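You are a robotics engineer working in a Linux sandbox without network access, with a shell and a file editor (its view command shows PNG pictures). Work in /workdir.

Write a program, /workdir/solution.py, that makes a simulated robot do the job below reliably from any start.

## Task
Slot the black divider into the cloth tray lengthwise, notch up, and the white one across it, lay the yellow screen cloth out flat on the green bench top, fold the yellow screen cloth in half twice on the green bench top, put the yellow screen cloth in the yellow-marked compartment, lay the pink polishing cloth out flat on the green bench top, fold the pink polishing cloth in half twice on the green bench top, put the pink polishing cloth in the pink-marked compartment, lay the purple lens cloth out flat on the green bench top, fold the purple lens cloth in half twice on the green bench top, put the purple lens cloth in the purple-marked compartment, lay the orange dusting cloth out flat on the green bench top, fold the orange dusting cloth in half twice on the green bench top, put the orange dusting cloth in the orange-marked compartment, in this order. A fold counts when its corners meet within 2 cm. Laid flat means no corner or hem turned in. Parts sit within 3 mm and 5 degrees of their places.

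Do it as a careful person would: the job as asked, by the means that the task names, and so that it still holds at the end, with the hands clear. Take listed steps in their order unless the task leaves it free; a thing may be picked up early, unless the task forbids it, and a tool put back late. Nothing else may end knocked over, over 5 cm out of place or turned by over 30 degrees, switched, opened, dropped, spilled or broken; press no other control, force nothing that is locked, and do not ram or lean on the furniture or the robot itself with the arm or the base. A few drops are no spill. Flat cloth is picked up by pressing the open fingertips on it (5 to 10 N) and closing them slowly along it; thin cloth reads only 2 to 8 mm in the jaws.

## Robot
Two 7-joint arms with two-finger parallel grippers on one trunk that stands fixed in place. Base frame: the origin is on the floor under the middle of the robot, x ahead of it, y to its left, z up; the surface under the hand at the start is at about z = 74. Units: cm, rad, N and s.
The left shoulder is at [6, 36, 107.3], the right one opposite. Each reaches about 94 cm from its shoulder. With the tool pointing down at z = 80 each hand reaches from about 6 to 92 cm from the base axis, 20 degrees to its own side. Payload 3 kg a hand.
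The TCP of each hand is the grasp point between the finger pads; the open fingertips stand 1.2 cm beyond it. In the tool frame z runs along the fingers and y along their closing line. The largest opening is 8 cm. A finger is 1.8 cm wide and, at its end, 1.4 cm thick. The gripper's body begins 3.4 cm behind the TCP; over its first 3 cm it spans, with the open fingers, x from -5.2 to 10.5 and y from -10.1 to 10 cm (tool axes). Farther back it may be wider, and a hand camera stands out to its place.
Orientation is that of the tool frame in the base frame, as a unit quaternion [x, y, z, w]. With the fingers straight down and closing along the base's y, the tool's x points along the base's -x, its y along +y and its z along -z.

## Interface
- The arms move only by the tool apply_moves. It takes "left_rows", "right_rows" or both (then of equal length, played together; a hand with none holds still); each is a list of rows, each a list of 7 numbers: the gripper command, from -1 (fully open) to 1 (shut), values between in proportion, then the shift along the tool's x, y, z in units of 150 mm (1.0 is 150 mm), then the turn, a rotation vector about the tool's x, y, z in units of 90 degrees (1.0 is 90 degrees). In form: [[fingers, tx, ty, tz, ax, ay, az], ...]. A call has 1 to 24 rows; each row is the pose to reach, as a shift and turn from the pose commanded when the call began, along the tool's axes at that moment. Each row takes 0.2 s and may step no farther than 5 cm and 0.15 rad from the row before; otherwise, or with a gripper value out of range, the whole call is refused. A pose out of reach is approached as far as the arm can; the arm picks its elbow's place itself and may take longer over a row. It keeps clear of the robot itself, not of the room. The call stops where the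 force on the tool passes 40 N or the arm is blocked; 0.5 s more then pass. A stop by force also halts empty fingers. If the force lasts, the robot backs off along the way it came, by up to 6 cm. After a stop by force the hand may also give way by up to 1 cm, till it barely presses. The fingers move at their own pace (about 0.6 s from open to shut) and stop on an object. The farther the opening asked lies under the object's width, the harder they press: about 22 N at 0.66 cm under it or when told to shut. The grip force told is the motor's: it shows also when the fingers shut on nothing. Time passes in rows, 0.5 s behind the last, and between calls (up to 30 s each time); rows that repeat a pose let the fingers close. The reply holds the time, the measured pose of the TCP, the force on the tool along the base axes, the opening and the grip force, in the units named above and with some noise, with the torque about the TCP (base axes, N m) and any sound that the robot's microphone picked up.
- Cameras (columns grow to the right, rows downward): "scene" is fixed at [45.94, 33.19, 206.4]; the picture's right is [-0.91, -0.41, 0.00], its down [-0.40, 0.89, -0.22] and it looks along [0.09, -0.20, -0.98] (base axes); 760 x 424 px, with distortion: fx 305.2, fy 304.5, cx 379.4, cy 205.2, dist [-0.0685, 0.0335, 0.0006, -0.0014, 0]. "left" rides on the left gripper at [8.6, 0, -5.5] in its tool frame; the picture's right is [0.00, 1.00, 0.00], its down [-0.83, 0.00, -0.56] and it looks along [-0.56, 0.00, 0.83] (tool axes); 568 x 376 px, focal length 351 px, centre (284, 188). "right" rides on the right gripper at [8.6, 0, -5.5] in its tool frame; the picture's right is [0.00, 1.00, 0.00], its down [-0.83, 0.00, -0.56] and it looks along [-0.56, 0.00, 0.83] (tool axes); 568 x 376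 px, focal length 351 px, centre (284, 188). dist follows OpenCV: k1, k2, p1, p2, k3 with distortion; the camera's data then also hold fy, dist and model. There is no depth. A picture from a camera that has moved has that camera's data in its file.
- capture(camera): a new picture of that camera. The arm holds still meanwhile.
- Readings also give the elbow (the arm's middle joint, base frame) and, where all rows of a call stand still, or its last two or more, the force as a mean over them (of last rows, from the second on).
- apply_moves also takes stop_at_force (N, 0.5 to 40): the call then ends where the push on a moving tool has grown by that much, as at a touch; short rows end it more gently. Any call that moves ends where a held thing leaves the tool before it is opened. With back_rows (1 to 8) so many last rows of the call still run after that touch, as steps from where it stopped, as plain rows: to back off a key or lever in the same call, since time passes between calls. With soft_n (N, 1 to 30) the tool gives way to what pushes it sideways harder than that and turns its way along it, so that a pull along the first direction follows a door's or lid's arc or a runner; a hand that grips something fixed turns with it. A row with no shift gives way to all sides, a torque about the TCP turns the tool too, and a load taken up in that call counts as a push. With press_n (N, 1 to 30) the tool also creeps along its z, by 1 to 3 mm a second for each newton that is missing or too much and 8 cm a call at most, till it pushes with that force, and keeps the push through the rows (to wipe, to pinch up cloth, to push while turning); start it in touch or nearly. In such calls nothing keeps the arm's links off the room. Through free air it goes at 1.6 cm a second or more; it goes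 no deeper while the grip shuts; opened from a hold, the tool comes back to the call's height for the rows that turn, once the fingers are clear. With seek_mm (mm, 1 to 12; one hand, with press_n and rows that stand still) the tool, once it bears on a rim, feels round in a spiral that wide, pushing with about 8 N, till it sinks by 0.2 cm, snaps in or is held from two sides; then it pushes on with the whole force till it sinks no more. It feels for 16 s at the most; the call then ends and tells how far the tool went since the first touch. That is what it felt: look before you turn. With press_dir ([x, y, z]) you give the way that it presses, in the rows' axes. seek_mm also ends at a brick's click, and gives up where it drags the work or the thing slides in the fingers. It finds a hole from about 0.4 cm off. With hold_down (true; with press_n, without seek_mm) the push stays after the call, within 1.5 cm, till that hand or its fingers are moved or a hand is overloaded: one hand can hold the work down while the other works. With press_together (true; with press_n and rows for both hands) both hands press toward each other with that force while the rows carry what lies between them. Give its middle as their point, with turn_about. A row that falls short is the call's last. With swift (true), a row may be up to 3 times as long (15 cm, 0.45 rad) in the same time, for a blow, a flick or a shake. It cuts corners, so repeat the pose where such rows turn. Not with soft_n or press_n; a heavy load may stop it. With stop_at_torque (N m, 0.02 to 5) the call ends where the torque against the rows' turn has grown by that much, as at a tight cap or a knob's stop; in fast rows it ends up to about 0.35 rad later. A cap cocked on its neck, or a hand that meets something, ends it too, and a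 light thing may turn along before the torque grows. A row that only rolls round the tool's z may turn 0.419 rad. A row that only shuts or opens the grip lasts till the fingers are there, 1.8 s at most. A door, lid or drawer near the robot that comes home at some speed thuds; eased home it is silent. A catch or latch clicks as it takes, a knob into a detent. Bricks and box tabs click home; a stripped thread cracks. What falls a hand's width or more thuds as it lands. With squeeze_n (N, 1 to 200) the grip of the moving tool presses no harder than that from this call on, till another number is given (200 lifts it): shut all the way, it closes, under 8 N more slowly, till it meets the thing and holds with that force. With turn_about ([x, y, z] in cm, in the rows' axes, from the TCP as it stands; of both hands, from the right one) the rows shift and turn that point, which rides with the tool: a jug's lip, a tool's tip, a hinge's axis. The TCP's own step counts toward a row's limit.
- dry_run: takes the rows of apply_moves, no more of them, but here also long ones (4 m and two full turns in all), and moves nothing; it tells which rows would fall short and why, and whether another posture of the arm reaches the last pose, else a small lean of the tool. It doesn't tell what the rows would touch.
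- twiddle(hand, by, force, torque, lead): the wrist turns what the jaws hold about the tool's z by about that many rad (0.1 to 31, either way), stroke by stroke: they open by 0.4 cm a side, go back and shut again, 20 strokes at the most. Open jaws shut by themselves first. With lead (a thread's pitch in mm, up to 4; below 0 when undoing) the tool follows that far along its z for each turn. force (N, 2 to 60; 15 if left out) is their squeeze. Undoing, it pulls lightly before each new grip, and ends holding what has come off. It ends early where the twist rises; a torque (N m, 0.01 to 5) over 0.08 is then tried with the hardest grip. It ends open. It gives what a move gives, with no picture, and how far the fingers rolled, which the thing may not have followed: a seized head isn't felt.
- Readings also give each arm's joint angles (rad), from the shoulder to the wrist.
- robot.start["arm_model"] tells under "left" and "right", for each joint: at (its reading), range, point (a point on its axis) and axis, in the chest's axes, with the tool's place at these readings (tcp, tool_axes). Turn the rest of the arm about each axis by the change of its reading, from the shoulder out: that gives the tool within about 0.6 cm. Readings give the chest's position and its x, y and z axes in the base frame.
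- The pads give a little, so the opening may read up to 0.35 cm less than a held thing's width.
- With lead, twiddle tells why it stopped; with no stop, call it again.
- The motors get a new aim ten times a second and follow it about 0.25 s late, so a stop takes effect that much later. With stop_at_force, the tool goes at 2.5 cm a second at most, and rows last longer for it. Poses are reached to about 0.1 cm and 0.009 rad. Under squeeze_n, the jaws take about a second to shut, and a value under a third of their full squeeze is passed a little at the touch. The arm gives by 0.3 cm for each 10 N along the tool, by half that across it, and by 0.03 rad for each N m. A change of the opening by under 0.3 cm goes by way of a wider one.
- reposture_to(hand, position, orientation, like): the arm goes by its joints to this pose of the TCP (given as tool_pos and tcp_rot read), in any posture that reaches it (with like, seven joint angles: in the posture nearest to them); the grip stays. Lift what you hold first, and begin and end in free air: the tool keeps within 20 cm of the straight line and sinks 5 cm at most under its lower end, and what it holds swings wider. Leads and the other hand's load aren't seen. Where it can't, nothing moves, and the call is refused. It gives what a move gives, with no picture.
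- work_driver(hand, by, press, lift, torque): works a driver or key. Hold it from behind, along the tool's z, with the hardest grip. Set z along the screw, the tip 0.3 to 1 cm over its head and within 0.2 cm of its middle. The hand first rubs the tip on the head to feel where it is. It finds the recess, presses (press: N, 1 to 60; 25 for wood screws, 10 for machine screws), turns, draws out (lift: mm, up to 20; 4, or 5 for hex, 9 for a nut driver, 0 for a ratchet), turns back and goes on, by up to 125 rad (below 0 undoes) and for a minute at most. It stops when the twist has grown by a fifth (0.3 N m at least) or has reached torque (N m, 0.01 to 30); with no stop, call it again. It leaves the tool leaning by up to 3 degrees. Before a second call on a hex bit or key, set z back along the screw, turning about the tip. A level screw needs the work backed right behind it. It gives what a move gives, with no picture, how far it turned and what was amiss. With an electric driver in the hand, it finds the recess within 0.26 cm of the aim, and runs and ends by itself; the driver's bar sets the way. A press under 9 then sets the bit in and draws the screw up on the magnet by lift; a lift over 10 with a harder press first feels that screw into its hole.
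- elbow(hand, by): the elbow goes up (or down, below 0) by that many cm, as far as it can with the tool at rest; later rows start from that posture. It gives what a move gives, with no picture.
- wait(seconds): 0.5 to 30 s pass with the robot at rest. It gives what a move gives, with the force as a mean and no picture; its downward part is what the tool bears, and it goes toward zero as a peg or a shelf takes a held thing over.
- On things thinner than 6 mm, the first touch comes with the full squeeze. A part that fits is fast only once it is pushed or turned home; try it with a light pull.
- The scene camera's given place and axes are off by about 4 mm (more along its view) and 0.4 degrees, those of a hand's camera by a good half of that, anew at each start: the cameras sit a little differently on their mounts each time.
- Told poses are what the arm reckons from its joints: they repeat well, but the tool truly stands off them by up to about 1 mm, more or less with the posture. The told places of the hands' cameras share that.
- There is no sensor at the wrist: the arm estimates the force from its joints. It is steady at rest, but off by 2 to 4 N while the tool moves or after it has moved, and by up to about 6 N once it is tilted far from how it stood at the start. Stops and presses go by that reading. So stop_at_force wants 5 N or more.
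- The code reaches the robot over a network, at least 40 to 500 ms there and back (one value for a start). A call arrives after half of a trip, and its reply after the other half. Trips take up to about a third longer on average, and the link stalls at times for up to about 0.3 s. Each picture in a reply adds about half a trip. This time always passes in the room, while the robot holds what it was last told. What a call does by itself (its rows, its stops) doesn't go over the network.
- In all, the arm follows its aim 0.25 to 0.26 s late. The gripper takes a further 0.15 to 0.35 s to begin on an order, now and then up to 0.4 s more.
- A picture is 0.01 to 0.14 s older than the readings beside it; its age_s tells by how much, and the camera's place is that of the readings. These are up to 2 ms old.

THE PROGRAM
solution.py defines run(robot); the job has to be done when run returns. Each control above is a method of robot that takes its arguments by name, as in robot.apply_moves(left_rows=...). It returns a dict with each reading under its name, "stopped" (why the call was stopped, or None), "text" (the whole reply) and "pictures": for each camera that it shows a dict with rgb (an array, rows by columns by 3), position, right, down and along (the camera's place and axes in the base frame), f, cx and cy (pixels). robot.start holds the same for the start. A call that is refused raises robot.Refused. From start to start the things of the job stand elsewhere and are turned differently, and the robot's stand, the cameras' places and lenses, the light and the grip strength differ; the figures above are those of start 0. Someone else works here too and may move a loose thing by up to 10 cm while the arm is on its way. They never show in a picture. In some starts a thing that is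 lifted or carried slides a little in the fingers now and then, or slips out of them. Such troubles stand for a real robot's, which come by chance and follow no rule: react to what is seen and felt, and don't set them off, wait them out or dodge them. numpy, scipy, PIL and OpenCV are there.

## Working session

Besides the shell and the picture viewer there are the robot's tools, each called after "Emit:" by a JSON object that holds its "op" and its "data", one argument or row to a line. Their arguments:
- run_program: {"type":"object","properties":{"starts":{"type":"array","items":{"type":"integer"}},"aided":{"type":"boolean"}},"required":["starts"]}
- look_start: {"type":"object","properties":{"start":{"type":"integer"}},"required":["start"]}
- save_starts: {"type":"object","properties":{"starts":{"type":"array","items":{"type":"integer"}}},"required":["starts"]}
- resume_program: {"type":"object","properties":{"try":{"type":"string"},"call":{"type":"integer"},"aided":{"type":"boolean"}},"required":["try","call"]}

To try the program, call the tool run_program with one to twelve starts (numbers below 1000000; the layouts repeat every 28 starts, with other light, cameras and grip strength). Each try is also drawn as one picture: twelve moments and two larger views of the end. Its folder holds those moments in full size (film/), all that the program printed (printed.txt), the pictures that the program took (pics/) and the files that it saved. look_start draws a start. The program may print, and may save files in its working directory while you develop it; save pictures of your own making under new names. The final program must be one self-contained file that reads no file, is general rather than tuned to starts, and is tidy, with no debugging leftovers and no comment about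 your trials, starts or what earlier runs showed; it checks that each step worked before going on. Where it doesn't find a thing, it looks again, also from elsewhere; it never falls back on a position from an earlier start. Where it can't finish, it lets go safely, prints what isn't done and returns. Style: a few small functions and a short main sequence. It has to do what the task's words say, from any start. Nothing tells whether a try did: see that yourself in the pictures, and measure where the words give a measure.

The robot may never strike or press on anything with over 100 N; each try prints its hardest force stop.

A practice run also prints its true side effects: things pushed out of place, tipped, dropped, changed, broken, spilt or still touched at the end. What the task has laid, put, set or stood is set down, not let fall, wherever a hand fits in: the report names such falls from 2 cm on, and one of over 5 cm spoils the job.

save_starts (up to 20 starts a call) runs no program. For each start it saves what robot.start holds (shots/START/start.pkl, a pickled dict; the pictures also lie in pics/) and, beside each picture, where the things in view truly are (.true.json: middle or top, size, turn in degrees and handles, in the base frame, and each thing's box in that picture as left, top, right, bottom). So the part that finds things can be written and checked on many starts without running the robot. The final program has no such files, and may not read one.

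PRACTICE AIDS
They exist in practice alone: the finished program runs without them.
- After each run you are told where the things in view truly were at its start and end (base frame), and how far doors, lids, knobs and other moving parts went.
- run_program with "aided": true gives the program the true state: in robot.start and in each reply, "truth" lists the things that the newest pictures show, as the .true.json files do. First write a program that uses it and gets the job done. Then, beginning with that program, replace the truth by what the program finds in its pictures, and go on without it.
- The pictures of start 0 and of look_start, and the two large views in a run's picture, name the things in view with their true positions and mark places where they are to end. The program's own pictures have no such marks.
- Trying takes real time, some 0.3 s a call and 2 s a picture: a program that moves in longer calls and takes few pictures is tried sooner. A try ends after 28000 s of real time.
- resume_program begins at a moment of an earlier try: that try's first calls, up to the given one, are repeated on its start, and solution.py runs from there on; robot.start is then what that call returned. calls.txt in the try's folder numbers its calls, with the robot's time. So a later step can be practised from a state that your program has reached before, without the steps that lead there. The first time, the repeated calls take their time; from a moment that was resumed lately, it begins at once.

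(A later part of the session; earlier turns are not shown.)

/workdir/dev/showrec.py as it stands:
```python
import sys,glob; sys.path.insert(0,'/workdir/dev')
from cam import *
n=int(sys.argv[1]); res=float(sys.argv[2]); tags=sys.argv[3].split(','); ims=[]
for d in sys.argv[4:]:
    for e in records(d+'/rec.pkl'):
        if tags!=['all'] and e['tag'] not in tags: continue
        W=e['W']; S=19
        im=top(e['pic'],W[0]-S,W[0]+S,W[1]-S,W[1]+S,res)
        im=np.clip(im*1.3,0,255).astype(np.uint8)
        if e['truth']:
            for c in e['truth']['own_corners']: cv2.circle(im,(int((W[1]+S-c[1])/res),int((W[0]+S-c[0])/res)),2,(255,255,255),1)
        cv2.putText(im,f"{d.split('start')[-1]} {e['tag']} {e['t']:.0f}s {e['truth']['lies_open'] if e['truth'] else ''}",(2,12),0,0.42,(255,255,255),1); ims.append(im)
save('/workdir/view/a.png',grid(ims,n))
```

```bash
cd /workdir && cat src/4_cloth.py
```

```text
# ----------------------------------------------------------- handling cloth

CLOTH_SIDE = 25.0
FOLDED_SIDE = 12.8
CLOTH_THICKNESS = 0.15
FINGER_THICKNESS = 1.4
SOFT_GRIP = 0.03
CORNER_DEPTH = 1.7
LEFTWARD = np.array([0.0, 1.0])
STRIP_ANGLE = -18


def facing(hand):
    """The yaw at which a hand faces the other one."""
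    return -90 * SIDE[hand]


def pair(left, right, lean=3, gap=None, splay=0):
    """Waypoints at which two hands touch the bench; they face each other, but for a splay to the rear."""
    yaw = wrap(heading(right - left) + 135) - 135
    return {"left": pose(left, TOUCH_Z, yaw - splay, lean, 0, gap),
            "right": pose(right, TOUCH_Z, yaw + 180 + splay, lean, 0, gap)}


def abreast(middle, span, ahead=0, **stance):
    """Waypoints of two hands side by side, with their line square to a direction."""
    return pair(middle + span / 2 * towards(ahead + 90), middle - span / 2 * towards(ahead + 90), **stance)


def tipped(spot, onward, angle):
    """A waypoint with the hand's body tipped over in a direction."""
    turn = Rotation.from_rotvec([*(angle * turned(onward, 90)), 0], degrees=True).as_matrix()
    yaw, pitch, roll = tool_angles(turn @ tool_axes(*spot[3:6]))
    return pose(spot, spot[2], spot[3] + wrap(yaw - spot[3]), pitch, roll)


def carry(rig, spots, onward, steps, **options):
    """Move hands in steps from their spots, each step as run, rise and, if need be, opening and tip."""
    def waypoint(spot, run, rise, gap=None, tip=0):
        return pose(spot[:2] + run * onward, spot[2] + rise, *tipped(spot, onward, tip)[3:6], gap)

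    rig.move({hand: [waypoint(spot, *step) for step in steps] for hand, spot in spots.items()}, **options)


def pinch(rig, spots, height=0.6, press=0.17):
    """Feel down from a height till the open fingertips touch, press a little deeper and close them slowly.

    If a hand is rolled, its higher finger stays on the cloth while the other one scrapes along the bench.
    """
    def closing(spot, gap):
        roll = np.clip(np.radians(spot[5]) * (spot[6] + FINGER_THICKNESS) / (gap + FINGER_THICKNESS), -0.12, 0.12)
        slide = np.sign(roll) * (spot[6] - gap) / 2 - 1.2 * roll
        return pose(spot[:2] + slide * towards(spot[3] + 90), spot[2] + height - abs(roll) * gap / 2, *spot[3:5], np.degrees(roll), gap)

    above = {hand: closing(spot, spot[6]) for hand, spot in spots.items()}
    rig.move({hand: [spot + [*(-back * towards(spot[3])), rise, 0, 0, 0, 0] for back, rise in ((4, 12), (0, 4), (0, 1), (0, 0))]
              for hand, spot in above.items()})
    for hand in spots:
        rig.move({hand: [pose(z=TOUCH_Z - 0.4)]}, pace=0.08, stop_at_force=5)
        if TUNE("shots", 0): shot(rig, hand, "pre")  #dbg
    sunk = {hand: spot[2] - rig.place(hand)[2] + press for hand, spot in above.items()}
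    touch = [float(rig.place(h)[2]) for h in spots]  #dbg
    for ease in (0, 0.07, 0.14, 0.22):
        opening = max(rig.width(hand) for hand in spots)
        gaps = np.linspace(opening, SOFT_GRIP, int(opening / 0.37) + 2)
        with suppress(Mishap):
            rig.move({hand: [np.append(closing(spot, late)[:6] - [0, 0, sunk[hand] - ease, 0, 0, 0], gap)
                             for late, gap in zip([opening, *gaps], [*gaps, SOFT_GRIP])] for hand, spot in spots.items()}, hold=1)
            break
    log("   pinch", rig.state["t"], ease, touch, [(rig.state[h + "_force"][2], rig.width(h)) for h in spots])  #dbg


def corner_spot(hand, tip, inward, layers, bite=4.0):
    """The waypoint with one finger on a corner of some layers and the other on the bench beyond its tip."""
    yaw = facing(hand) + wrap(heading(inward) + 90 - facing(hand), 180)
    roll = np.degrees(layers * CLOTH_THICKNESS / (bite + 1 + FINGER_THICKNESS)) * towards(yaw + 90) @ inward
    return pose(tip + (bite - 1) / 2 * inward, TOUCH_Z + layers * CLOTH_THICKNESS, yaw, 0, roll, bite + 1)


def straddle(rig, corners, depth=CORNER_DEPTH):
    """Close the fingers along the bench from both sides of a corner, so that they gather all its layers."""
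    pinch(rig, {hand: pose(tip + depth * inward, TOUCH_Z, easy_yaw(hand, tip, heading(inward)), 0, 0, min(2 * depth + 3.6, 8))
                for hand, (tip, inward) in corners.items()}, height=0.4, press=-0.02)
    check_grip(rig, *corners)


def check_grip(rig, *hands):
    grips(rig, hands)  #dbg
    if not all(rig.holds(hand) for hand in hands):
        raise Mishap("the cloth is not in the fingers")


def let_go(rig, spots, height, opening=6):
    """Open the fingers slowly at a height over their spots, then lift them."""
    carry(rig, spots, LEFTWARD, [(0, height, gap) for gap in (1, 2, opening, opening, opening)] + [(0, height + 4)], pace=2)


def depth_in(outline, xy):
    """How far a point lies inside an outline; negative outside."""
    return cv2.pointPolygonTest(outline, (float(xy[0]), float(xy[1])), True)


def find_cloth(rig, site, colour):
    """Outline of a cloth, wherever on the bench it lies."""
    for hand, near in (("left", (11, 66)), ("left", (19, 60)), ("left", (0, 40)), ("right", (0, 5)), ("right", (25, 15))):
        if hand == "left":
            rig.move({hand: [view_pose(np.append(site.tray + near, BENCH_Z), 54, -10, -25)], "right": [resting("right")]})
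            rig.raise_elbows()
        if colour in site.note_cloths(rig.look(hand) if hand == "left" else look_at(rig, hand, site.tray + near)):
            return site.cloths[colour]
    raise Mishap(f"the {colour} cloth was not found")


def pick_up(rig, site, colour):
    """Lift a cloth, however it lies, by a spot clear of other things; returns the hand that holds it."""
    outline, others = site.cloths[colour], [site.cloths[other] for other in site.cloths if other != colour]
    hazards = site.hazards()

    def drawback(hand, xy):
        crowding = sum(max(0, 6 + depth_in(other, xy)) for other in others) + 3 * max(0, 7 - norm(hazards - xy).min())
        strain = max(0, abs(reach(hand, xy) - 54) - 22) + 2 * (hand == "right")
        return norm(xy - site.work) + 5 * (2 * max(0, 3.5 - depth_in(outline, xy)) + crowding + strain)

    grid = middle_of(outline) + np.mgrid[-14:14:0.7, -14:14:0.7].reshape(2, -1).T
    hand, spot = min(((hand, xy) for hand in SIDE for xy in grid), key=lambda choice: drawback(*choice))
    pinch(rig, {hand: pose(spot, TOUCH_Z, 0, 0, 0, 5.5)}, height=1.4)
    rig.move({hand: [pose(z=BENCH_Z + 10), pose(spot + 4 * unit(site.work - spot), BENCH_Z + 33)]}, pace=3.5)
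    check_grip(rig, hand)
    return hand


def put_down(rig, hand, place):
    """Lower a hanging cloth into a heap on the bench."""
    rig.move({hand: [pose(place), pose(z=BENCH_Z + 5)]}, pace=4)
    rig.move({hand: [pose(gap=8), pose(), pose(), pose(z=BENCH_Z + 14), pose(place - [8, 0], BENCH_Z + 28)]})


# ------------------------------------------------- opening a cloth in the air

HANG_AXIS = np.array([50.0, 0.0])
HANG_Z = BENCH_Z + 51
VIEW_DISTANCE = 34
VIEW_TURNS = (-68, -23, 22, 67)


def approach_yaw(hand):
    return -102 * SIDE[hand]


def hanging_mask(picture, colour):
    """The hanging cloth, without things of its colour on the bench behind it."""
    mask = tint_mask(picture, colour, against_grey=True)
    pixels = np.argwhere(mask)
    mask[tuple(pixels[unit(rays(picture, pixels[:, ::-1]))[:, 2] < -0.11].T)] = 0
    blobs = sorted(contours(mask), key=cv2.contourArea)
    if not blobs or cv2.contourArea(blobs[-1]) < 1500:
        raise Mishap("no cloth hangs from the hand")
    return cv2.drawContours(np.zeros_like(mask), blobs[-1:], 0, 1, -1)


def beside(picture, mask, points):
    """How far points show outside a mask: once with height counting much, once hardly."""
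    pixels = project(picture, points).T[::-1]
    return np.array([map_coordinates(distance_transform_edt(mask == 0, sampling=(weight, 1)), pixels, order=0, cval=999)
                     for weight in (4, 0.15)]) * VIEW_DISTANCE / picture["f"]


def hanging_shape(rig, holder, colour):
    """Turn the cloth before the other hand's camera and carve its lower part out of space.

    Returns points measured from the grip, and the margin that the cloth's sway added to them.
    """
    viewer, grip = OTHER[holder], np.append(HANG_AXIS, HANG_Z)

    def misses(points, turn, level):
        view = view_pose(grip + [0, 0, level + 8], VIEW_DISTANCE, approach_yaw(viewer), 70)
        rig.move({holder: [pose(HANG_AXIS, HANG_Z, facing(holder) + turn, 0, 0)], viewer: [view]}, smooth=True, hold=1)
        picture = rig.look(viewer)
        keep_view(rig, holder, picture, turn)  #dbg
        return beside(picture, hanging_mask(picture, colour), grip + turned(points, turn))

    plane = turned(np.mgrid[0:1, -15:15:0.3, -37:-3:0.3].reshape(3, -1).T, approach_yaw(viewer) - VIEW_TURNS[0])
    low = np.min(plane[:, 2] + 3 * misses(plane, VIEW_TURNS[0], -31)[0])
    space = np.mgrid[-13:13:0.3, -13:13:0.3, low - 7:low + 11:0.3].reshape(3, -1).T
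    strict, loose = np.sort([misses(space, turn, low) for turn in VIEW_TURNS], axis=0).swapaxes(0, 1)
    miss = np.maximum(strict[-2], loose[-1])  # a tip seen edge-on may be missing from one view
    margin = miss[np.argmin(space[:, 2] + 3 * miss)] + 0.3
    if margin > 3:
        raise Mishap("the hanging cloth cannot be made out")
    return space[miss < margin], margin


def corner_hold(shape):
    """The lowest corner of a hanging shape and the side from which it is easiest to reach."""
    tip = shape[shape[:, 2].argmin()]
    tip = shape[(norm(shape - tip) < 1.8) & (shape[:, 2] < tip[2] + 1.3)].mean(axis=0)
    spot = np.append(tip[:2], shape[:, 2].min() + 1.4)
    around = (shape - spot)[shape[:, 2] < spot[2] + 6, :2]
    return spot, {side: np.max(around @ towards(side)) for side in range(0, 360, 10)}


def hem_holds(shape, margin):
    """The two places where the hems rise from the lowest corner, each with the side it faces."""
    level = shape[:, 2].min() + 5
    cut = shape[np.abs(shape[:, 2] - level) < 0.2, :2]
    across = np.linalg.svd(cut - cut.mean(axis=0), full_matrices=False)[2][0]
    holds = []
    for out in (across, -across):
        extent = cut @ out
        end = cut[extent > extent.max() - 2].mean(axis=0)
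        holds.append((np.append(end + (extent.max() - margin - 1.2 - end @ out) * out, level), heading(out)))
    return holds


def turn_for(holder, side):
    """How far the holder must turn to show a side of the cloth to the other hand."""
    return wrap(approach_yaw(OTHER[holder]) + 180 - side)


def take_hanging(rig, holder, spot, side):
    """Close the free hand, held level, on a spot of the hanging cloth."""
    taker, turn = OTHER[holder], turn_for(holder, side)
    xy, z = HANG_AXIS + turned(spot[:2], turn), HANG_Z + spot[2]
    yaw = approach_yaw(taker)
    back = pose(xy - 10 * towards(yaw), z - 1, yaw, 85, 0, 6)
    rig.move({holder: [pose(yaw=facing(holder) + turn)], taker: [back]}, smooth=True, hold=6)
    aim_error(rig, taker, np.append(xy, z), turn)  #dbg
    rig.move({taker: [pose(xy - 4 * towards(yaw)), pose(xy, z), pose(), pose(gap=3), pose(gap=0)]}, pace=2, hold=3)
    grips(rig, [taker])  #dbg
    if not rig.holds(taker):
        rig.move({taker: [pose(gap=8), back]})
    return rig.holds(taker)


def level_hands(rig, holder, span, z, pitch):
    """Swing the two grips side by side."""
    taker = OTHER[holder]
    start = {hand: rig.measured(hand) for hand in SIDE}
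    middle, apart = (rig.place(holder) + rig.place(taker)) / 2, rig.place(holder) - rig.place(taker)
    ways = {holder: [], taker: []}
    for share in (0.25, 0.5, 0.75, 1):
        half = unit(unit(apart) * (1 - share) + [0, SIDE[holder] * share, 0]) * (norm(apart) * (1 - share) + span * share) / 2
        for hand, sign in ((holder, 1), (taker, -1)):
            place = middle * (1 - share) + np.append(HANG_AXIS, z) * share + sign * half
            yaw = np.interp(share, [0, 0.6], [start[hand][3], facing(hand)])
            ways[hand].append(pose(place, place[2], yaw, start[hand][4] * (1 - share) + pitch * share, 0))
    rig.move(ways, pace=4.2)


def hand_over(rig, holder):
    taker = OTHER[holder]
    level_hands(rig, holder, min(norm(rig.place(holder) - rig.place(taker)) - 0.5, 13), HANG_Z - 9, 45)
    check_grip(rig, taker)
    away = HANG_AXIS + [0, 24 * SIDE[holder]]
    rig.move({holder: [pose(gap=8), pose(), pose(), pose(away), pose(z=HANG_Z - 20, yaw=approach_yaw(holder), pitch=60)],
              taker: [pose(), pose(), pose(), pose(z=HANG_Z - 4), pose(HANG_AXIS, HANG_Z, facing(taker) - 30, 0)]})


def swing_round(rig, spots, onward, run, rise):
    """Bring the hands to a step from their spots, keeping the cloth between them stretched."""
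    start = {hand: rig.measured(hand) for hand in SIDE}
    span = norm(start["left"][:2] - start["right"][:2])
    ways = {hand: [] for hand in SIDE}
    for share in np.linspace(0, 1, 5)[1:]:
        now = {hand: start[hand] + share * (spot + [*(run * onward), rise, 0, 0, 0, 0] - start[hand])
               for hand, spot in spots.items()}
        middle = (now["left"][:2] + now["right"][:2]) / 2
        for hand, spot in now.items():
            ways[hand].append(pose(middle + span / 2 * unit(spot[:2] - middle), *spot[2:6]))
    rig.move(ways, smooth=True, hold=3)
    check_grip(rig, *SIDE)


def lay_down(rig, spots, onward):
    """Draw a cloth that hangs between the hands onto the bench till the hands are at their spots."""
    swing_round(rig, spots, onward, -24, 27)
    corners(rig, "hanging")  #dbg
    carry(rig, spots, onward, [(-23.5, 22), (-18.5, 17), (-4, 2.8), (0, 0.6)], pace=2.5)


def open_in_air(rig, site, colour):
    """Regrip till the cloth hangs by a corner, take a far hem too and lay it down with one fold left in it."""
    if pick_up(rig, site, colour) == "right":
        put_down(rig, "right", site.work + 6 * LEFTWARD)
        return
    rig.move({"left": [pose(), pose(HANG_AXIS, HANG_Z, facing("left") - 40)],
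              "right": [pose((55, -42), 104, 100, 0), pose((55, -30), 104, approach_yaw("right"), 55)]})
    holder = "left"
    for _ in range(7):
        shape, margin = hanging_shape(rig, holder, colour)
        log("  hang", holder, "t", rig.state["t"], "low", shape[:, 2].min().round(1), "margin", margin)  #dbg
        if shape[:, 2].min() > -1.15 * CLOTH_SIDE:
            spot, bulk = corner_hold(shape)
            side = min(bulk, key=lambda side: max(bulk[side], 2.5) + (turn_for(holder, side) / 75) ** 2)
            if take_hanging(rig, holder, spot, side):
                hand_over(rig, holder)
                holder = OTHER[holder]
        elif take_hanging(rig, holder, *min(hem_holds(shape, margin), key=lambda hold: abs(turn_for(holder, hold[1])))):
            span = norm(rig.place("left") - rig.place("right")) + 0.5
            level_hands(rig, holder, span, HANG_Z - 17, 15)
            spots, onward = abreast(site.work + [-2, 2], span, 18 * SIDE[holder]), -towards(18 * SIDE[holder])
            lay_down(rig, spots, onward)
            carry(rig, spots, onward, [(0, 0.5, 1), (0, 0.5, 2), (0.5, 0.5, 3), (1, 0.5, 4), (4, 0.5), (4, 6)], pace=1.2)
            return
    raise Mishap("the cloth would not open")


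# --------------------------------------------------- flattening and folding

def survey(rig, site, colour, place):
    """Outline of the cloth in the work area, seen from above a place."""
    rig.move({"left": [pose(z=BENCH_Z + 14, gap=8), view_pose(np.append(place, BENCH_Z), 45, -90, -28)],
              "right": [pose(rig.place("right")[:2] - 8 * LEFTWARD, BENCH_Z + 14, gap=8),
                        pose(site.work - [5, 34], BENCH_Z + 22, 45, 0, 0)]})
    rig.raise_elbows()
    picture = rig.look("left")
    outline = site.note_cloths(picture).get(colour)
    keep_survey(rig, picture, outline, site.work)  #dbg
    if outline is None:
        raise Mishap(f"the {colour} cloth is not in the work area")
    return outline


def misshape(outline, width, length):
    """How far, at worst, an outline is from a full rectangle of a size."""
    box = see_rectangle(outline)
    sides = norm(box - np.roll(box, -1, axis=0))
    blunt = max(-depth_in(outline, corner) for corner in box)
    ragged = max(abs(depth_in(np.float32(box), xy)) for xy in outline)
    log("  shape", sides, "blunt %.2f ragged %.2f" % (blunt, ragged))  #dbg
    return max(blunt, ragged, *np.abs(np.sort(sides) - [width, width, length, length]))


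def far_hem(outline):
    """Left and right corner of a straight, square hem on the far side of an outline, or None."""
    found = []
    tips = see_corners(outline)
    for right, ahead, back in tips:
        for left, on, behind in tips:
            along = heading(left - right)
            bends = np.array([heading(ahead), heading(-behind), heading(back) - 90, heading(on) - 90]) - along
            awkward = max(0, abs(wrap(along - 95)) - 40) + 20 * max(0, reach("left", left) - 78, reach("right", right) - 78)
            found.append((abs(norm(left - right) - CLOTH_SIDE + 0.5) + np.abs(wrap(bends)).sum() / 12 + awkward / 4, left, right))
    flaw, left, right = min(found, key=lambda hem: hem[0], default=(np.inf,) * 3)
    log("  hem flaw", np.round(flaw, 1), left, right)  #dbg
    return (left, right) if flaw < 9 else None


def lay_by_hem(rig, site, left, right):
    """Lift a cloth by both corners of its far hem and draw it out flat."""
    along = unit(right - left)
    straddle(rig, {"left": (left, turned(along, -45)), "right": (right, turned(along, -135))})
    span = min(norm(right - left), CLOTH_SIDE) - TUNE("slack", 1.2)
    carry(rig, abreast((left + right) / 2, span, heading(along) + 90, splay=30), turned(along, -90), [(1, 3), (3, 14), (8, 28)], pace=3.5)
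    spots = abreast(site.work + [CLOTH_SIDE / 2, 0], span, splay=30)
    lay_down(rig, spots, towards(0))
    let_go(rig, spots, 0.6)


def lay_flat(rig, site, colour):
    """Spread a cloth out in the work area; returns its outline."""
    outline = find_cloth(rig, site, colour)
    for attempt in range(9):
        area, hem = cv2.contourArea(outline) / CLOTH_SIDE ** 2, far_hem(outline)
        if area > 0.93 and misshape(outline, CLOTH_SIDE, CLOTH_SIDE) < 1.1:
            return outline
        if hem and area > 0.4 and attempt % 4 < 3:
            lay_by_hem(rig, site, *hem)
        else:
            open_in_air(rig, site, colour)
        outline = survey(rig, site, colour, site.work)
    raise Mishap("the cloth does not lie flat")


def fold_first(rig, site, colour, outline):
    """Lift the flat cloth by the middles of two hems and draw it down doubled; returns its new outline."""
    near_left, near_right, far_right, far_left = see_rectangle(outline)
    left, right = (near_left + far_left) / 2, (near_right + far_right) / 2
    spots = pair(left + 1.75 * unit(right - left), right + 1.75 * unit(left - right), gap=7.7)
    onward = towards(STRIP_ANGLE + 90)
    pinch(rig, spots)
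    carry(rig, spots, onward, [(0, 3)], pace=1.5)
    check_grip(rig, *SIDE)
    carry(rig, spots, onward, [(0, 14)], pace=2)
    ends = abreast(site.work + 3 * onward, norm(right - left) - 3.5, STRIP_ANGLE + 90)
    swing_round(rig, ends, onward, -15, 14)
    carry(rig, ends, onward, [(-15, 11), (-13, 8.5), (-9, 6.8), (-5.5, 4.5), (-2, 2.2), (0, 1)], pace=2)
    carry(rig, ends, onward, [(0, 1, 2), (0, 1, 4), (0, 1), (0, 1), (1.5, 2.5), (3, 5)])
    NOW["tag"] = "f1"  #dbg
    outline = survey(rig, site, colour, site.work)
    if misshape(outline, FOLDED_SIDE, CLOTH_SIDE) > 1.1:
        raise Mishap("the first fold is uneven")
    return outline


def corner_of(box, index):
    """A corner of a box and the direction that halves its angle."""
    return box[index], unit(unit(box[index - 1] - box[index]) + unit(box[index - 3] - box[index]))


def lying_corner(rig, hand, colour, outward):
    """The tip of the cloth on the bench that lies farthest out in a direction, as a hand's camera sees it."""
    picture = rig.look(hand)
    mask = cv2.morphologyEx(tint_mask(picture, colour), cv2.MORPH_OPEN, square(3))
    places = on_level(picture, np.argwhere(mask)[:, ::-1], BENCH_Z + 0.15)
    places = places[norm(places - rig.place(hand)[:2]) < 14]
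    if not len(places):
        raise Mishap("the cloth's end is out of sight")
    return places[np.argmax(places @ outward)]


def fold_second(rig, site, colour, outline):
    """Lift the doubled cloth by one end, lay the other end down and bring the held one back onto it."""
    box = see_rectangle(outline, STRIP_ANGLE)
    rig.move({"left": [pose(box[0] + [4, 14], BENCH_Z + 20, pitch=0)]})
    straddle(rig, {"right": corner_of(box, 1)})
    rig.move({"right": [pose(z=TOUCH_Z + 0.8), pose(yaw=heading(box[0] - box[1]), pitch=20)]})
    straddle(rig, {"left": corner_of(box, 0)})
    ahead = heading(box[0] - box[1]) - 90
    inward, span, stance = towards(ahead), TUNE("span", 11.4), dict(lean=TUNE("lean", 18), splay=-TUNE("splay", 22))
    spots = abreast((box[0] + box[1]) / 2, span, ahead, **stance)
    tip = TUNE("tip", 60)
    carry(rig, spots, inward, [(1, 1), (3, 7, None, tip / 2), (3, 16, None, tip), (2, 27, None, tip)], pace=3, hold=3)
    check_grip(rig, *SIDE)
    corners(rig, "hang"); shot(rig, "right", "hang"); shot(rig, "left", "hang")  #dbg
    carry(rig, spots, inward, [(3, 22, None, tip), (8, 17, None, tip), (18, 10.5, None, tip)], pace=2)
    corners(rig, "down"); shot(rig, "right", "down"); shot(rig, "left", "down")  #dbg
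    carry(rig, spots, inward, [(14, 10, None, tip * 0.8), (9, 8, None, 15)], pace=2)
    shot(rig, "right", "mid"); corners(rig, "mid")  #dbg
    left, right = (lying_corner(rig, hand, colour, -towards(ahead - 45 * SIDE[hand])) for hand in SIDE)
    log("   tips", left, right)  #dbg
    ahead = heading(left - right) - 90
    spots = abreast(right + (span / 2 + 1) * unit(left - right) + 1.2 * towards(ahead), span, ahead, **stance)
    carry(rig, spots, inward, [(2.5, 4.5), (0.5, 2), (0, 1)], pace=1.5)
    shot(rig, "right", "land"); corners(rig, "land")  #dbg
    let_go(rig, spots, 1)
    NOW["tag"] = "f2"  #dbg
    outline = survey(rig, site, colour, (left + right) / 2 + FOLDED_SIDE / 2 * inward)
    corners(rig, "f2")  #dbg
    if misshape(outline, FOLDED_SIDE, FOLDED_SIDE) > TUNE("f2", 1.1):
        raise Mishap("the second fold is uneven")
    return outline


def stow(rig, site, colour, outline):
    """Lift the folded cloth by its four corners and draw it down into its compartment."""
    site.marks = find_marks(rig, "right", site.marks)
    depth = TUNE("depth2", 2.2)
    tip, inward = corner_of(see_rectangle(outline, STRIP_ANGLE), 1)
    straddle(rig, {"right": (tip, inward)}, depth)
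    carry(rig, {"right": rig.aim["right"].copy()}, inward, [(0, 3), (2, 11), (5, 21)], pace=2.5)
    check_grip(rig, "right")
    shot(rig, "right", "up"); corners(rig, "up")  #dbg
    angle = wrap(tray_pose(site.marks)[1], 90) + 45
    onward = -towards(angle)
    end = {"right": pose(site.marks[colour] + (FOLDED_SIDE / 2 ** 0.5 - depth) * onward, TOUCH_Z + 0.4, angle, -14, 0)}
    carry(rig, end, onward, [(-16, 21)], smooth=True, hold=2)
    check_grip(rig, "right")
    carry(rig, end, onward, [(-16, 16), (-11, 11)], pace=1.5)
    shot(rig, "right", "in")  #dbg
    carry(rig, end, onward, [(-2, 2.5), (0, 0.5)], pace=1.5)
    shot(rig, "right", "in"); corners(rig, "in")  #dbg
    carry(rig, end, onward, [(0, 0.5, 1), (0, 0.5, 2), (0, 0.5, 3), (0, 0.5), (0, 0.5), (0, 4, 3), (0, 12, 8)], pace=2)
    place = site.marks[colour]
    rig.move({"right": [view_pose(np.append(place, TRAY_FLOOR_Z), 38, 60, -30)]})
    picture = rig.look("right")
    outline = see_cloth(picture, colour, TRAY_FLOOR_Z + 0.8)
    NOW["tag"] = "in"; keep_survey(rig, picture, outline, place); corners(rig, "stowed")  #dbg
    if outline is None or norm(middle_of(outline) - place) > 2.5 or misshape(outline, FOLDED_SIDE, FOLDED_SIDE) > 1.5:
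        raise Mishap("the cloth does not lie folded in its compartment")


def set_down(rig, site):
    """Lower whatever cloth the hands hold onto the work area, open them and lift them clear."""
    keeper = max(SIDE, key=lambda hand: rig.holds(hand) * rig.place(hand)[2])
    if rig.holds(keeper) and rig.place(keeper)[2] > BENCH_Z + 5:
        free = OTHER[keeper]
        away = rig.place(free)[:2] - 10 * towards(rig.aim[free][3])
        rig.move({free: [pose(gap=8), pose(), pose(), pose(away, max(rig.place(free)[2], BENCH_Z + 22)), resting(free)]})
        rig.move({keeper: [pose(z=max(rig.place(keeper)[2] - 15, BENCH_Z + 18), pitch=0, roll=0)]})
        put_down(rig, keeper, site.work + 6 * LEFTWARD)
    rig.move({hand: [pose(gap=4), pose(), pose(), pose(z=max(rig.place(hand)[2], BENCH_Z + 16)),
                     pose(rig.place(hand)[:2] + 10 * SIDE[hand] * LEFTWARD), resting(hand)] for hand in SIDE})
```

```bash
cd /workdir && cat src/3_tray.py src/5_main.py src/9_dbg.py
```

```text
# ------------------------------------------------------- tray and dividers

# Length, direction in the tray and height of the notch's middle over the lower edge.
DIVIDERS = {"black": (34.2, 0, 2.7), "white": (32.2, 90, 0.7)}
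DIVIDER_HEIGHT = 3.4
STAND_Z = BENCH_Z + 0.8
GRIP_HEIGHT = 2.2
GRIP_OFFSET = 4.0


def resting(hand):
    return pose((44, 38) if hand == "left" else (44, -60), 106, -60 * SIDE[hand], 0, 0, 8)


def look_at(rig, hand, xy, turn=0, distance=50):
    """Picture of a place on the bench, from as nearly above as the arm reaches."""
    xy = np.array(xy, float)
    pitch = np.interp(reach(hand, xy), [45, 85], [-25, 8])
    view = view_pose(np.append(xy, BENCH_Z), distance, bearing(hand, xy) + turn, pitch)
    rig.move({hand: [view], OTHER[hand]: [resting(OTHER[hand])]})
    rig.raise_elbows()
    return rig.look(hand)


def tray_pose(marks):
    """Middle of the tray and the direction of its long side."""
    corners = np.array(list(marks.values()))
    spokes = sorted(corners - corners.mean(axis=0), key=heading)
    sides = spokes[0] + spokes[1], spokes[1] + spokes[2]
    long_side, short_side = sorted(sides, key=norm, reverse=True)
    angle = heading(long_side)
    return corners.mean(axis=0), angle + wrap(heading(short_side) - angle, 90) / 2


class Site:
    """Where things on the bench were last seen."""

    def __init__(self, marks):
        self.marks = marks
        self.stands = {}
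        self.cloths = {}
        self.right_edge = self.tray[1] - 24

    @property
    def tray(self):
        return tray_pose(self.marks)[0]

    @property
    def stand(self):
        return np.mean([middle for middle, _ in self.stands.values()] or [self.tray + [24, 25]], axis=0)

    @property
    def work(self):
        """Middle of the free patch of bench beside the tray."""
        return np.array([48, max(self.tray[1] + 38, 0)])

    def note_cloths(self, picture):
        """Keep and return the outlines of the cloths that a picture shows on the bench."""
        seen = {colour: see_cloth(picture, colour) for colour in COLOURS}
        self.cloths = {colour: outline for colour, outline in seen.items()
                       if outline is not None and middle_of(outline)[1] > self.right_edge}
        return self.cloths

    def hazards(self):
        """Points along the walls and bars that a finger must not come down on."""
        run = np.linspace(-17, 17, 35)[:, None]
        angle = tray_pose(self.marks)[1]
        walls = [(self.tray + offset * towards(side + 90), side) for side in (angle, angle + 90) for offset in (-17, 0, 17)]
        return np.vstack([middle + run * towards(side) for middle, side in walls + list(self.stands.values())])


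def find_marks(rig, hand, known=None):
    """All four marks of the tray. Once their pattern is known, seeing two of them is enough."""
    guess = tray_pose(known)[0] if known else (45, -30)
    places = [guess, (45, -42), (45, -18), (58, -30)]
    for attempt in range(8):
        seen = see_marks(look_at(rig, hand, places.pop(0), (0, 20, -20)[attempt % 3] - 20 * (hand == "left")))
        log("   marks", seen)  #dbg
        if len(seen) == len(COLOURS):
            return seen
        if known and seen and all(norm(seen[colour] - known[colour]) < 0.5 for colour in seen) and len(seen) == 1:
            return known
        if known and len(seen) > 1:
            before, now = (np.array([marks[colour] for colour in seen]) for marks in (known, seen))
            angle = heading(now[-1] - now[0]) - heading(before[-1] - before[0])
            return {colour: now.mean(axis=0) + turned(xy - before.mean(axis=0), angle) for colour, xy in known.items()}
        places.insert(0 if seen else len(places), np.mean(list(seen.values()), axis=0) if seen else guess)
    raise Mishap("the tray was not found")


def calibrate(rig, hand, tray):
    """Find how the hand's camera really sits, from the tray's marks seen from several sides."""
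    pictures = [look_at(rig, hand, tray, turn, distance) for turn, distance in ((50, 52), (0, 42), (-50, 52))]
    sights = [(picture, COLOURS.index(colour), project(picture, np.array([[*xy, TRAY_FLOOR_Z]])))
              for picture in pictures for colour, xy in see_marks(picture).items()]

    def misfit(unknown):
        marks = np.column_stack([tray + unknown[6:].reshape(4, 2), [TRAY_FLOOR_Z] * 4])
        misses = [project(remounted(picture, unknown[:6]), marks[[mark]]) - pixel for picture, mark, pixel in sights]
        return np.append(misses, 1.5 * unknown[:6])

    rig.mount[hand] = rig.mount[hand] + least_squares(misfit, np.zeros(14)).x[:6]
    fit = least_squares(misfit, np.zeros(14)); log("calib", hand, len(sights), fit.x[:6], "rms", fit.fun[:-6].std().round(2), "tray", tray + fit.x[6:].reshape(4, 2).mean(0))  #dbg


def find_divider(rig, hand, shade, guess):
    """Middle and direction of a divider in its stand, with its notch the right way up."""
    length, _, notch_height = DIVIDERS[shade]
    for place in (guess, (68, -20), (68, 5), (55, -5)):
        picture = look_at(rig, hand, place, -bearing(hand, np.array(place)) / 2)
        for closer in range(4):
            bars = [bar for bar in see_bars(picture, shade, STAND_Z + DIVIDER_HEIGHT) if bar[2] < length + 2]
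            log("   bars", shade, bars)  #dbg
            if not bars:
                break
            middle, angle, seen = max(bars, key=lambda bar: bar[2])
            if closer and seen > length / 2 and norm(middle - place) < 3:
                notch = see_notch(picture, middle, angle, STAND_Z + notch_height)
                if notch is not None:
                    return notch, angle
            place = middle
            rig.move({hand: [view_pose(np.append(place, STAND_Z + 3), 33 + closer, wrap(angle + 90, 180), 2 * closer)]})
            picture = rig.look(hand)
    raise Mishap(f"the {shade} divider was not found")


def divider_grip(hand, middle, angle):
    """Where and at what yaw a hand holds a divider, clear of the notch."""
    facing = bearing(hand, middle) - 20 * SIDE[hand]
    yaw = facing + wrap(angle - facing, 180)
    return middle - GRIP_OFFSET * towards(yaw), yaw


def take_divider(rig, hand, middle, angle):
    xy, yaw = divider_grip(hand, middle, angle)
    rig.move({hand: [pose(xy - 3 * unit(xy - SHOULDER[hand]), BENCH_Z + 14, yaw, 0, 0, 3), pose(xy, STAND_Z + 5.5)]})
    if not rig.move({hand: [pose(z=STAND_Z + GRIP_HEIGHT)]}, stop_at_force=8):
        rig.move({hand: [pose(gap=1), pose(gap=0)]}, hold=1)
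    rig.move({hand: [pose(z=STAND_Z + GRIP_HEIGHT + 2), pose(z=TRAY_RIM_Z + 7)]}, pace=2)
    log("  took", rig.width(hand))  #dbg
    if not rig.holds(hand):
        raise Mishap("the divider was missed")


def insert_divider(rig, hand, middle, angle):
    """Dip the far end into its slot, slide it up to the wall, then lower the near end."""
    xy, yaw = divider_grip(hand, middle, angle)
    ahead, rim = towards(yaw), TRAY_RIM_Z + GRIP_HEIGHT
    rig.move({hand: [pose(xy, rim + 7, yaw, 0), pose(xy - 0.35 * ahead, rim + 2.5, pitch=-3.5)]}, pace=3.5)
    thing(rig, hand, "over")  #dbg
    if not rig.move({hand: [pose(z=rim - 0.2)]}, stop_at_force=8):
        thing(rig, hand, "dipped")  #dbg
        rig.move({hand: [pose(xy + 0.2 * ahead), pose(), pose(z=rim - 0.7, pitch=-1), pose(z=rim - 1.1, pitch=0), pose(xy)]})
        thing(rig, hand, "level")  #dbg
        rig.move({hand: [pose(z=TRAY_FLOOR_Z + GRIP_HEIGHT - 0.1)]}, pace=0.3, stop_at_force=8)
    thing(rig, hand, "down")  #dbg
    return rig.place(hand)[2] < TRAY_FLOOR_Z + GRIP_HEIGHT + 0.8


def press_home(rig, hand):
    """Let go of a divider, press on its top edge and tell whether it stands on the tray's floor."""
    top = TRAY_FLOOR_Z + DIVIDER_HEIGHT + TOUCH_Z - BENCH_Z
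    rig.move({hand: [pose(gap=2), pose(), pose(z=top + 1.2), pose(), pose(gap=0)]}, pace=2)
    touched = rig.move({hand: [pose(z=top - 0.6)]}, pace=0.2, stop_at_force=7)
    height = rig.place(hand)[2] - top
    thing(rig, hand, f"pressed {touched} {height:.2f}")  #dbg
    rig.move({hand: [pose(z=top + 8), pose(gap=8)]})
    return touched and abs(height) < 0.2


def fit_divider(rig, site, shade):
    middle, angle = site.stands[shade] = find_divider(rig, "right", shade, site.stand)
    hand = min(SIDE, key=lambda hand: max(reach(hand, middle), reach(hand, site.tray)))
    if hand == "left":
        middle, angle = find_divider(rig, hand, shade, middle)
    divider_error(rig, hand, shade, middle, angle)  #dbg
    take_divider(rig, hand, middle, angle)
    thing(rig, hand, "lifted")  #dbg
    site.marks = find_marks(rig, hand, site.marks)
    tray, tray_angle = tray_pose(site.marks)
    log("  tray", tray, tray_angle)  #dbg
    if not (insert_divider(rig, hand, tray, tray_angle + DIVIDERS[shade][1]) and press_home(rig, hand)):
        raise Mishap(f"the {shade} divider did not go home")


# ------------------------------------------------------------------ the job

def clear_work_area(rig, site):
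    """The orange cloth comes last but lies in the way: heap it at the back of the bench."""
    for shade in DIVIDERS:
        site.stands[shade] = find_divider(rig, "right", shade, site.stand)
    find_cloth(rig, site, "orange")
    put_down(rig, pick_up(rig, site, "orange"), site.tray + [35, 65])


def do_cloth(rig, site, colour):
    NOW.update(col=colour, tag="lay")  #dbg
    outline = lay_flat(rig, site, colour)
    outline = fold_first(rig, site, colour, outline)
    outline = fold_second(rig, site, colour, outline)
    stow(rig, site, colour, outline)


def persist(step, rig, site, *what, tries=6):
    """Do a step, starting it afresh after each mishap."""
    for tries_left in reversed(range(TUNE("tries", tries))):
        try:
            return step(rig, site, *what)
        except Mishap as mishap:
            log("MISHAP", rig.state["t"], what, mishap)  #dbg
            set_down(rig, site)
            if not tries_left:
                raise


def run(robot):
    rig = Rig(robot)
    steps = [(fit_divider, shade, "divider") for shade in DIVIDERS] + [(do_cloth, colour, "cloth") for colour in COLOURS]
    steps = steps[TUNE("first", 0):TUNE("steps", 6)]  #dbg
    try:
        site = Site(find_marks(rig, "right"))
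        for hand in ("right", "left"):
            calibrate(rig, hand, site.tray)
        log("MOUNT", {h: m.round(3).tolist() for h, m in rig.mount.items()})  #dbg
        persist(clear_work_area, rig, site)
        while steps:
            persist(steps[0][0], rig, site, steps[0][1])
            log("DONE", steps[0][1], rig.state["t"])  #dbg
            steps.pop(0)
        rig.move({hand: [resting(hand)] for hand in SIDE})
    except Mishap as mishap:
        print(f"Stopped because {mishap}. Not done:", ", ".join(f"the {name} {kind}" for _, name, kind in steps))
import pickle, traceback
np.set_printoptions(precision=2, suppress=True, linewidth=220, legacy='1.25')
NOW = dict(col='orange', shade='black', tag='', tune={}); REC = []; VIEWS = []
def log(*a):
    with open('log.txt', 'a') as f: print(*[round(float(x), 2) if isinstance(x, (float, np.floating)) else x for x in a], file=f)
def TUNE(k, v): return NOW['tune'].get(k, v)
def truth(rig, key, field='centre'):
    for t in rig.state.get('truth', []):
        if t['name'].startswith(key) and field in t: return t
def tc(rig): return truth(rig, NOW['col'], 'own_corners')
def trace(rig, tracks, options):
    s = rig.state
    miss = {h: float(norm(rig.place(h) - t[-1, :3])) for h, t in tracks.items()}
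    with open('trace.txt', 'a') as f:
        print(s['t'], *[f"{h[0]} {rig.measured(h)} F{np.array(s[h+'_force'])} q{np.array(s[h+'_joint angles'])}" for h in tracks], options, s['stopped'] or '', file=f)
    if not options and not s['stopped'] and (max(miss.values()) > 0.6): log('   !!', s['t'], miss, (s['stopped'] or '')[:100])
    for l in s['text'].split('\n'):
        if 'sound' in l.lower() or 'heard' in l.lower(): log('   SOUND', s['t'], l[:100])
def thing(rig, hand, tag):
    t = truth(rig, NOW['shade']); y = truth(rig, 'cloth tray')
    log('   ', tag, rig.state['t'], rig.place(hand), 'F', np.array(rig.state[hand + '_force']), t and (t['centre'], t.get('yaw'), t.get('tilt')), y and y['centre'][:2])
def divider_error(rig, hand, shade, middle, angle):
    NOW['shade'] = shade; t = truth(rig, shade)
    log('divider', shade, hand, middle, angle, t and turned(middle - t['centre'][:2], -t['yaw']))
def grips(rig, hands):
    t = tc(rig); out = []
    for h in hands:
        d = (np.array(t['own_corners']) - rig.place(h)) @ rig.axes(h) if t else np.zeros((1, 3))
        out += [rig.width(h), d[np.argmin(norm(d))].round(1)]
    log('   grips', *out)
def corners(rig, tag):
    t = tc(rig)
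    if t: log('   corners', tag, t['own_corners'])
def aim_error(rig, hand, p, turn):
    t = tc(rig)
    if t:
        c = np.array(t['own_corners']); log('   aim turn', round(turn), 'corner', ((c - p) @ rig.axes(hand))[np.argmin(norm(c - p))].round(1), 'drops', np.sort(HANG_Z - c[:, 2]))
def small(p): return dict(p, rgb=cv2.imencode('.png', p['rgb'])[1])
def keep_view(rig, holder, picture, turn):
    t = tc(rig)
    with open('views.pkl', 'ab') as f: pickle.dump(dict(pic=small(picture), turn=turn, holder=holder, col=NOW['col'], t=rig.state['t'], corners=t and t['own_corners']), f)
def spread_of(t):
    c = np.array(t['own_corners']); return np.sort(norm(c[:, None] - c)[np.triu_indices(4, 1)]).round(1)
def keep_survey(rig, picture, outline, work):
    t = tc(rig)
    with open('rec.pkl', 'ab') as f: pickle.dump(dict(pic=small(picture), truth=t, col=NOW['col'], tag=NOW['tag'], W=work, t=rig.state['t']), f)
    log(' survey', NOW['col'], NOW['tag'], 't', rig.state['t'], 'area', outline is not None and round(cv2.contourArea(outline)), t and (t['lies_open'], t['top_z']), t and spread_of(t))


N = [0]
def shot(rig, hand, name):
    p = rig.look(hand); N[0] += 1; im = p['rgb'][::-1, ::-1, ::-1][:280, 24:544]
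    cv2.imwrite(f'x_{N[0]:02d}{hand[0]}{name}.png', cv2.resize(np.clip(im * (110 / im.mean()), 0, 255).astype(np.uint8), None, fx=.55, fy=.55, interpolation=cv2.INTER_AREA))
_run = run
def run(robot):
    try: _run(robot)
    except Exception: log(traceback.format_exc())
```

```bash
cd /workdir && ls dev && cat dev/v.sh dev/build.sh dev/setup32.py dev/lastn.sh && cat dev/r5.py dev/r3.py
```

```text
base0.py
build.sh
cam.py
cl0.py
cl1.py
cl2.py
clear.py
e1.py
e2.py
e3.py
e4.py
e5.py
ed.py
f2.py
kin.py
last.sh
lastn.sh
m1.py
m2.py
mock.py
mont.py
r2.py
r3.py
r4.py
r5.py
setup32.py
setup57.py
showhang.py
showrec.py
src_old
sum.sh
t1.py
trial.py
v.sh
vis0.py
x.py
x3.py
zoom.py
#!/bin/bash
# dev/v.sh setupNN rN "dict(...)"
cd /workdir; (cat dev/$1.py dev/$2.py; echo "V = $3") > dev/m2.py; bash dev/build.sh dev/m2.py
#!/bin/bash
cd /workdir; cat src/[1-8]*.py src/9_dbg.py $1 > solution.py; python3 -m py_compile solution.py && wc -l solution.py
def setup(robot, colour='yellow', off=0):
    rig = Rig(robot); NOW['col'] = colour
    rig.mount = {h: np.array(m) for h, m in {'left': [-0.014, -0.12, 0.048, -0.215, 0.088, 0.006], 'right': [0.286, -0.242, -0.017, 0.093, -0.191, 0.006]}.items()}
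    return rig, Site(dict(zip(COLOURS, np.array([45, -31 + off]) + np.array([[-8.7, 8.2], [8.7, 8.2], [-8.7, -8.2], [8.7, -8.2]]))))
#!/bin/bash
# logs and pictures of the newest N resumes, one row each
cd /workdir; python3 - $1 <<'P'
import sys,glob,os,cv2,numpy as np
rows=[]
for d in sorted(glob.glob('runs/*'))[-int(sys.argv[1]):]:
    print('==',d); print(''.join(l[:170].rstrip()+'\n' for l in open(d+'/log.txt')),end=''); ims=[]
    if os.path.exists(d+'/rec.pkl'): os.system(f'python3 dev/showrec.py 9 0.11 all {d}'); im=cv2.imread('view/a.png'); ims.append(im[:,im.any(axis=(0,2))])
    ims+=[cv2.imread(f) for f in sorted(glob.glob(d+'/x_*.png'))]
    if ims: h=max(i.shape[0] for i in ims); rows.append(np.hstack([cv2.copyMakeBorder(i,0,h-i.shape[0],0,0,0) for i in ims]))
w=max(i.shape[1] for i in rows); cv2.imwrite('view/a.png',np.vstack([cv2.copyMakeBorder(i,0,0,0,w-i.shape[1],0) for i in rows]))
P
def wide(rig, hand, name):
    p = rig.look(hand); N[0] += 1; im = p['rgb'][::-1, ::-1, ::-1][40:, 84:484]
    cv2.imwrite(f'x_{N[0]:02d}{hand[0]}{name}.png', cv2.resize(np.clip(im * (110 / im.mean()), 0, 255).astype(np.uint8), None, fx=.8, fy=.8, interpolation=cv2.INTER_AREA))
def run(robot):
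    rig, site = setup(robot); colour = 'yellow'
    try:
        box = see_rectangle(see_cloth(rig.look('left'), colour), STRIP_ANGLE)
        O = (box[0] + box[3]) / 2; along = unit(box[3] - box[0]); inward = turned(along, -90)
        rig.move({'right': [view_pose(np.append(O + 4 * inward, 79), 30, 40, 35)]})
        spot = pose(O + V['inset'] * inward, TOUCH_Z, heading(inward), 0, 0, V['gap'])
        pinch(rig, {'left': spot}, height=0.9); shot(rig, 'left', 'got'); wide(rig, 'right', 'got')
        spots = {'left': pose(O + 4 * inward, TOUCH_Z, heading(inward), V['pitch'], 0)}
        rig.move({'left': [pose(O + 2 * inward, TOUCH_Z + 7, pitch=V['pitch'] / 2)]}, pace=2); wide(rig, 'right', 'half')
        carry(rig, spots, along, [(0, 17), (6, 17)], pace=2, hold=4); corners(rig, 'hang')
        rig.move({'right': [view_pose(np.append(O + 4 * inward + 4 * along, 82), 34, 40, 45)]}); wide(rig, 'right', 'hang')
        carry(rig, spots, -along, [(-6, 14), (-3, 11), (3, 6.5), (8, 2.5), (10, 1)], pace=2); corners(rig, 'laid')
        carry(rig, spots, -along, [(10, 1, 2), (10, 1, 4), (10, 1), (10, 1), (11.5, 2.5), (13, 5)])
        NOW['tag'] = 'f2'; misshape(survey(rig, site, colour, O + 4 * inward), 12.8, 12.8); corners(rig, 'f2')
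    except Exception: log(traceback.format_exc())
def run(robot):
    rig, site = setup(robot); colour = 'yellow'
    try:
        box = see_rectangle(see_cloth(rig.look('left'), colour), STRIP_ANGLE); corners(rig, 'start')
        rig.move({"left": [pose(box[3] + 12 * LEFTWARD, BENCH_Z + 20, pitch=0)]})
        pinch(rig, {"right": corner_spot('right', box[2], turned(corner_of(box, 2)[1], V['ra']), 1.2, V['bite'])}, press=V['press']); grips(rig, ['right'])
        rig.move({"right": [pose(z=TOUCH_Z + 1.2), pose(yaw=heading(box[3] - box[2]), pitch=24, roll=0)]}); shot(rig, 'right', 'got')
        pinch(rig, {"left": corner_spot('left', box[3] + .4 * unit(box[2] - box[3]), turned(corner_of(box, 3)[1], -V['la']), V['lt'], V['lbite']) + [0, 0, .1, 0, V['ll'], 0, 0]}, press=V['press']); grips(rig, ['left'])
        corners(rig, 'held'); log('span', norm(rig.place('left') - rig.place('right')))
        ahead = heading(box[0] - box[1]) - 90
        inward = -towards(ahead); span = norm(rig.place('left')[:2] - rig.place('right')[:2]) + V['span']
        a, b = (box[2] + box[3]) / 2 + 2.8 * inward, (box[0] + box[1]) / 2 - V['short'] * inward
        ways = {h: [] for h in SIDE}
        for s, z, sp in ((0, 1.5, -15), (.1, 4, -10), (.3, 6.5, 0), (.55, 7, V['splay'] / 2), (.8, 5, V['splay']), (1, V['h'], V['splay'])):
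            for h, p in abreast(a + s * (b - a), span, ahead, lean=22, splay=sp).items(): ways[h].append(p + [0, 0, z, 0, 0, 0, 0])
        rig.move({h: w[:4] for h, w in ways.items()}, pace=2); shot(rig, 'right', 'top')
        rig.move({h: w[4:] for h, w in ways.items()}, pace=2); shot(rig, 'right', 'land'); shot(rig, 'left', 'land'); corners(rig, 'land'); grips(rig, SIDE); log(rig.state['left_force'])
        spots = abreast(b, span, ahead, lean=22, splay=V['splay'])
        carry(rig, spots, inward, V['out'], pace=1.2)
        NOW['tag'] = 'f2'; misshape(survey(rig, site, colour, b), 12.8, 12.8); corners(rig, 'f2')
    except Exception: log(traceback.format_exc())
```

```bash
cd /workdir && bash dev/lastn.sh 1 && ls runs/055*/ runs/055*/pics | head -40
```

```text
== runs/055_start32
   pinch 362.0 0 [75.48] [(8.5, 0.83)]
   corners hang [[53.7, 2.1, 77.6], [54.7, 2.8, 76.1], [54.3, 6.9, 74.1], [53.9, 5.7, 75.7]]
   corners laid [[50.3, 2.8, 75.2], [51.7, 4.0, 75.5], [53.3, 7.8, 75.4], [51.5, 9.3, 75.1]]
   elbow 376.3 2.1 right [-0.901, -0.773, 1.178] [-0.127, -0.354, 0.386] 0.03 None
 survey yellow f2 t 378.4 area 166 (0.28, 77.1) [1.9 2.6 4.1 5.7 5.9 7.1]
  shape [13.12 12.84 12.77 13.41] blunt 1.61 ragged 1.10
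   corners f2 [[50.3, 2.5, 74.5], [51.6, 3.8, 74.9], [53.4, 7.5, 75.2], [51.7, 9.5, 74.9]]
runs/055_start32/:
calls.txt
film
film.png
log.txt
pics
printed.txt
rec.pkl
solution.py
trace.txt
x_01lgot.png
x_02rgot.png
x_03rhalf.png
x_04rhang.png

runs/055_start32/pics:
171_left.json
171_left.png
177_left.json
177_left.png
178_right.json
178_right.png
180_right.json
180_right.png
183_right.json
183_right.png
188_left.json
188_left.png
```

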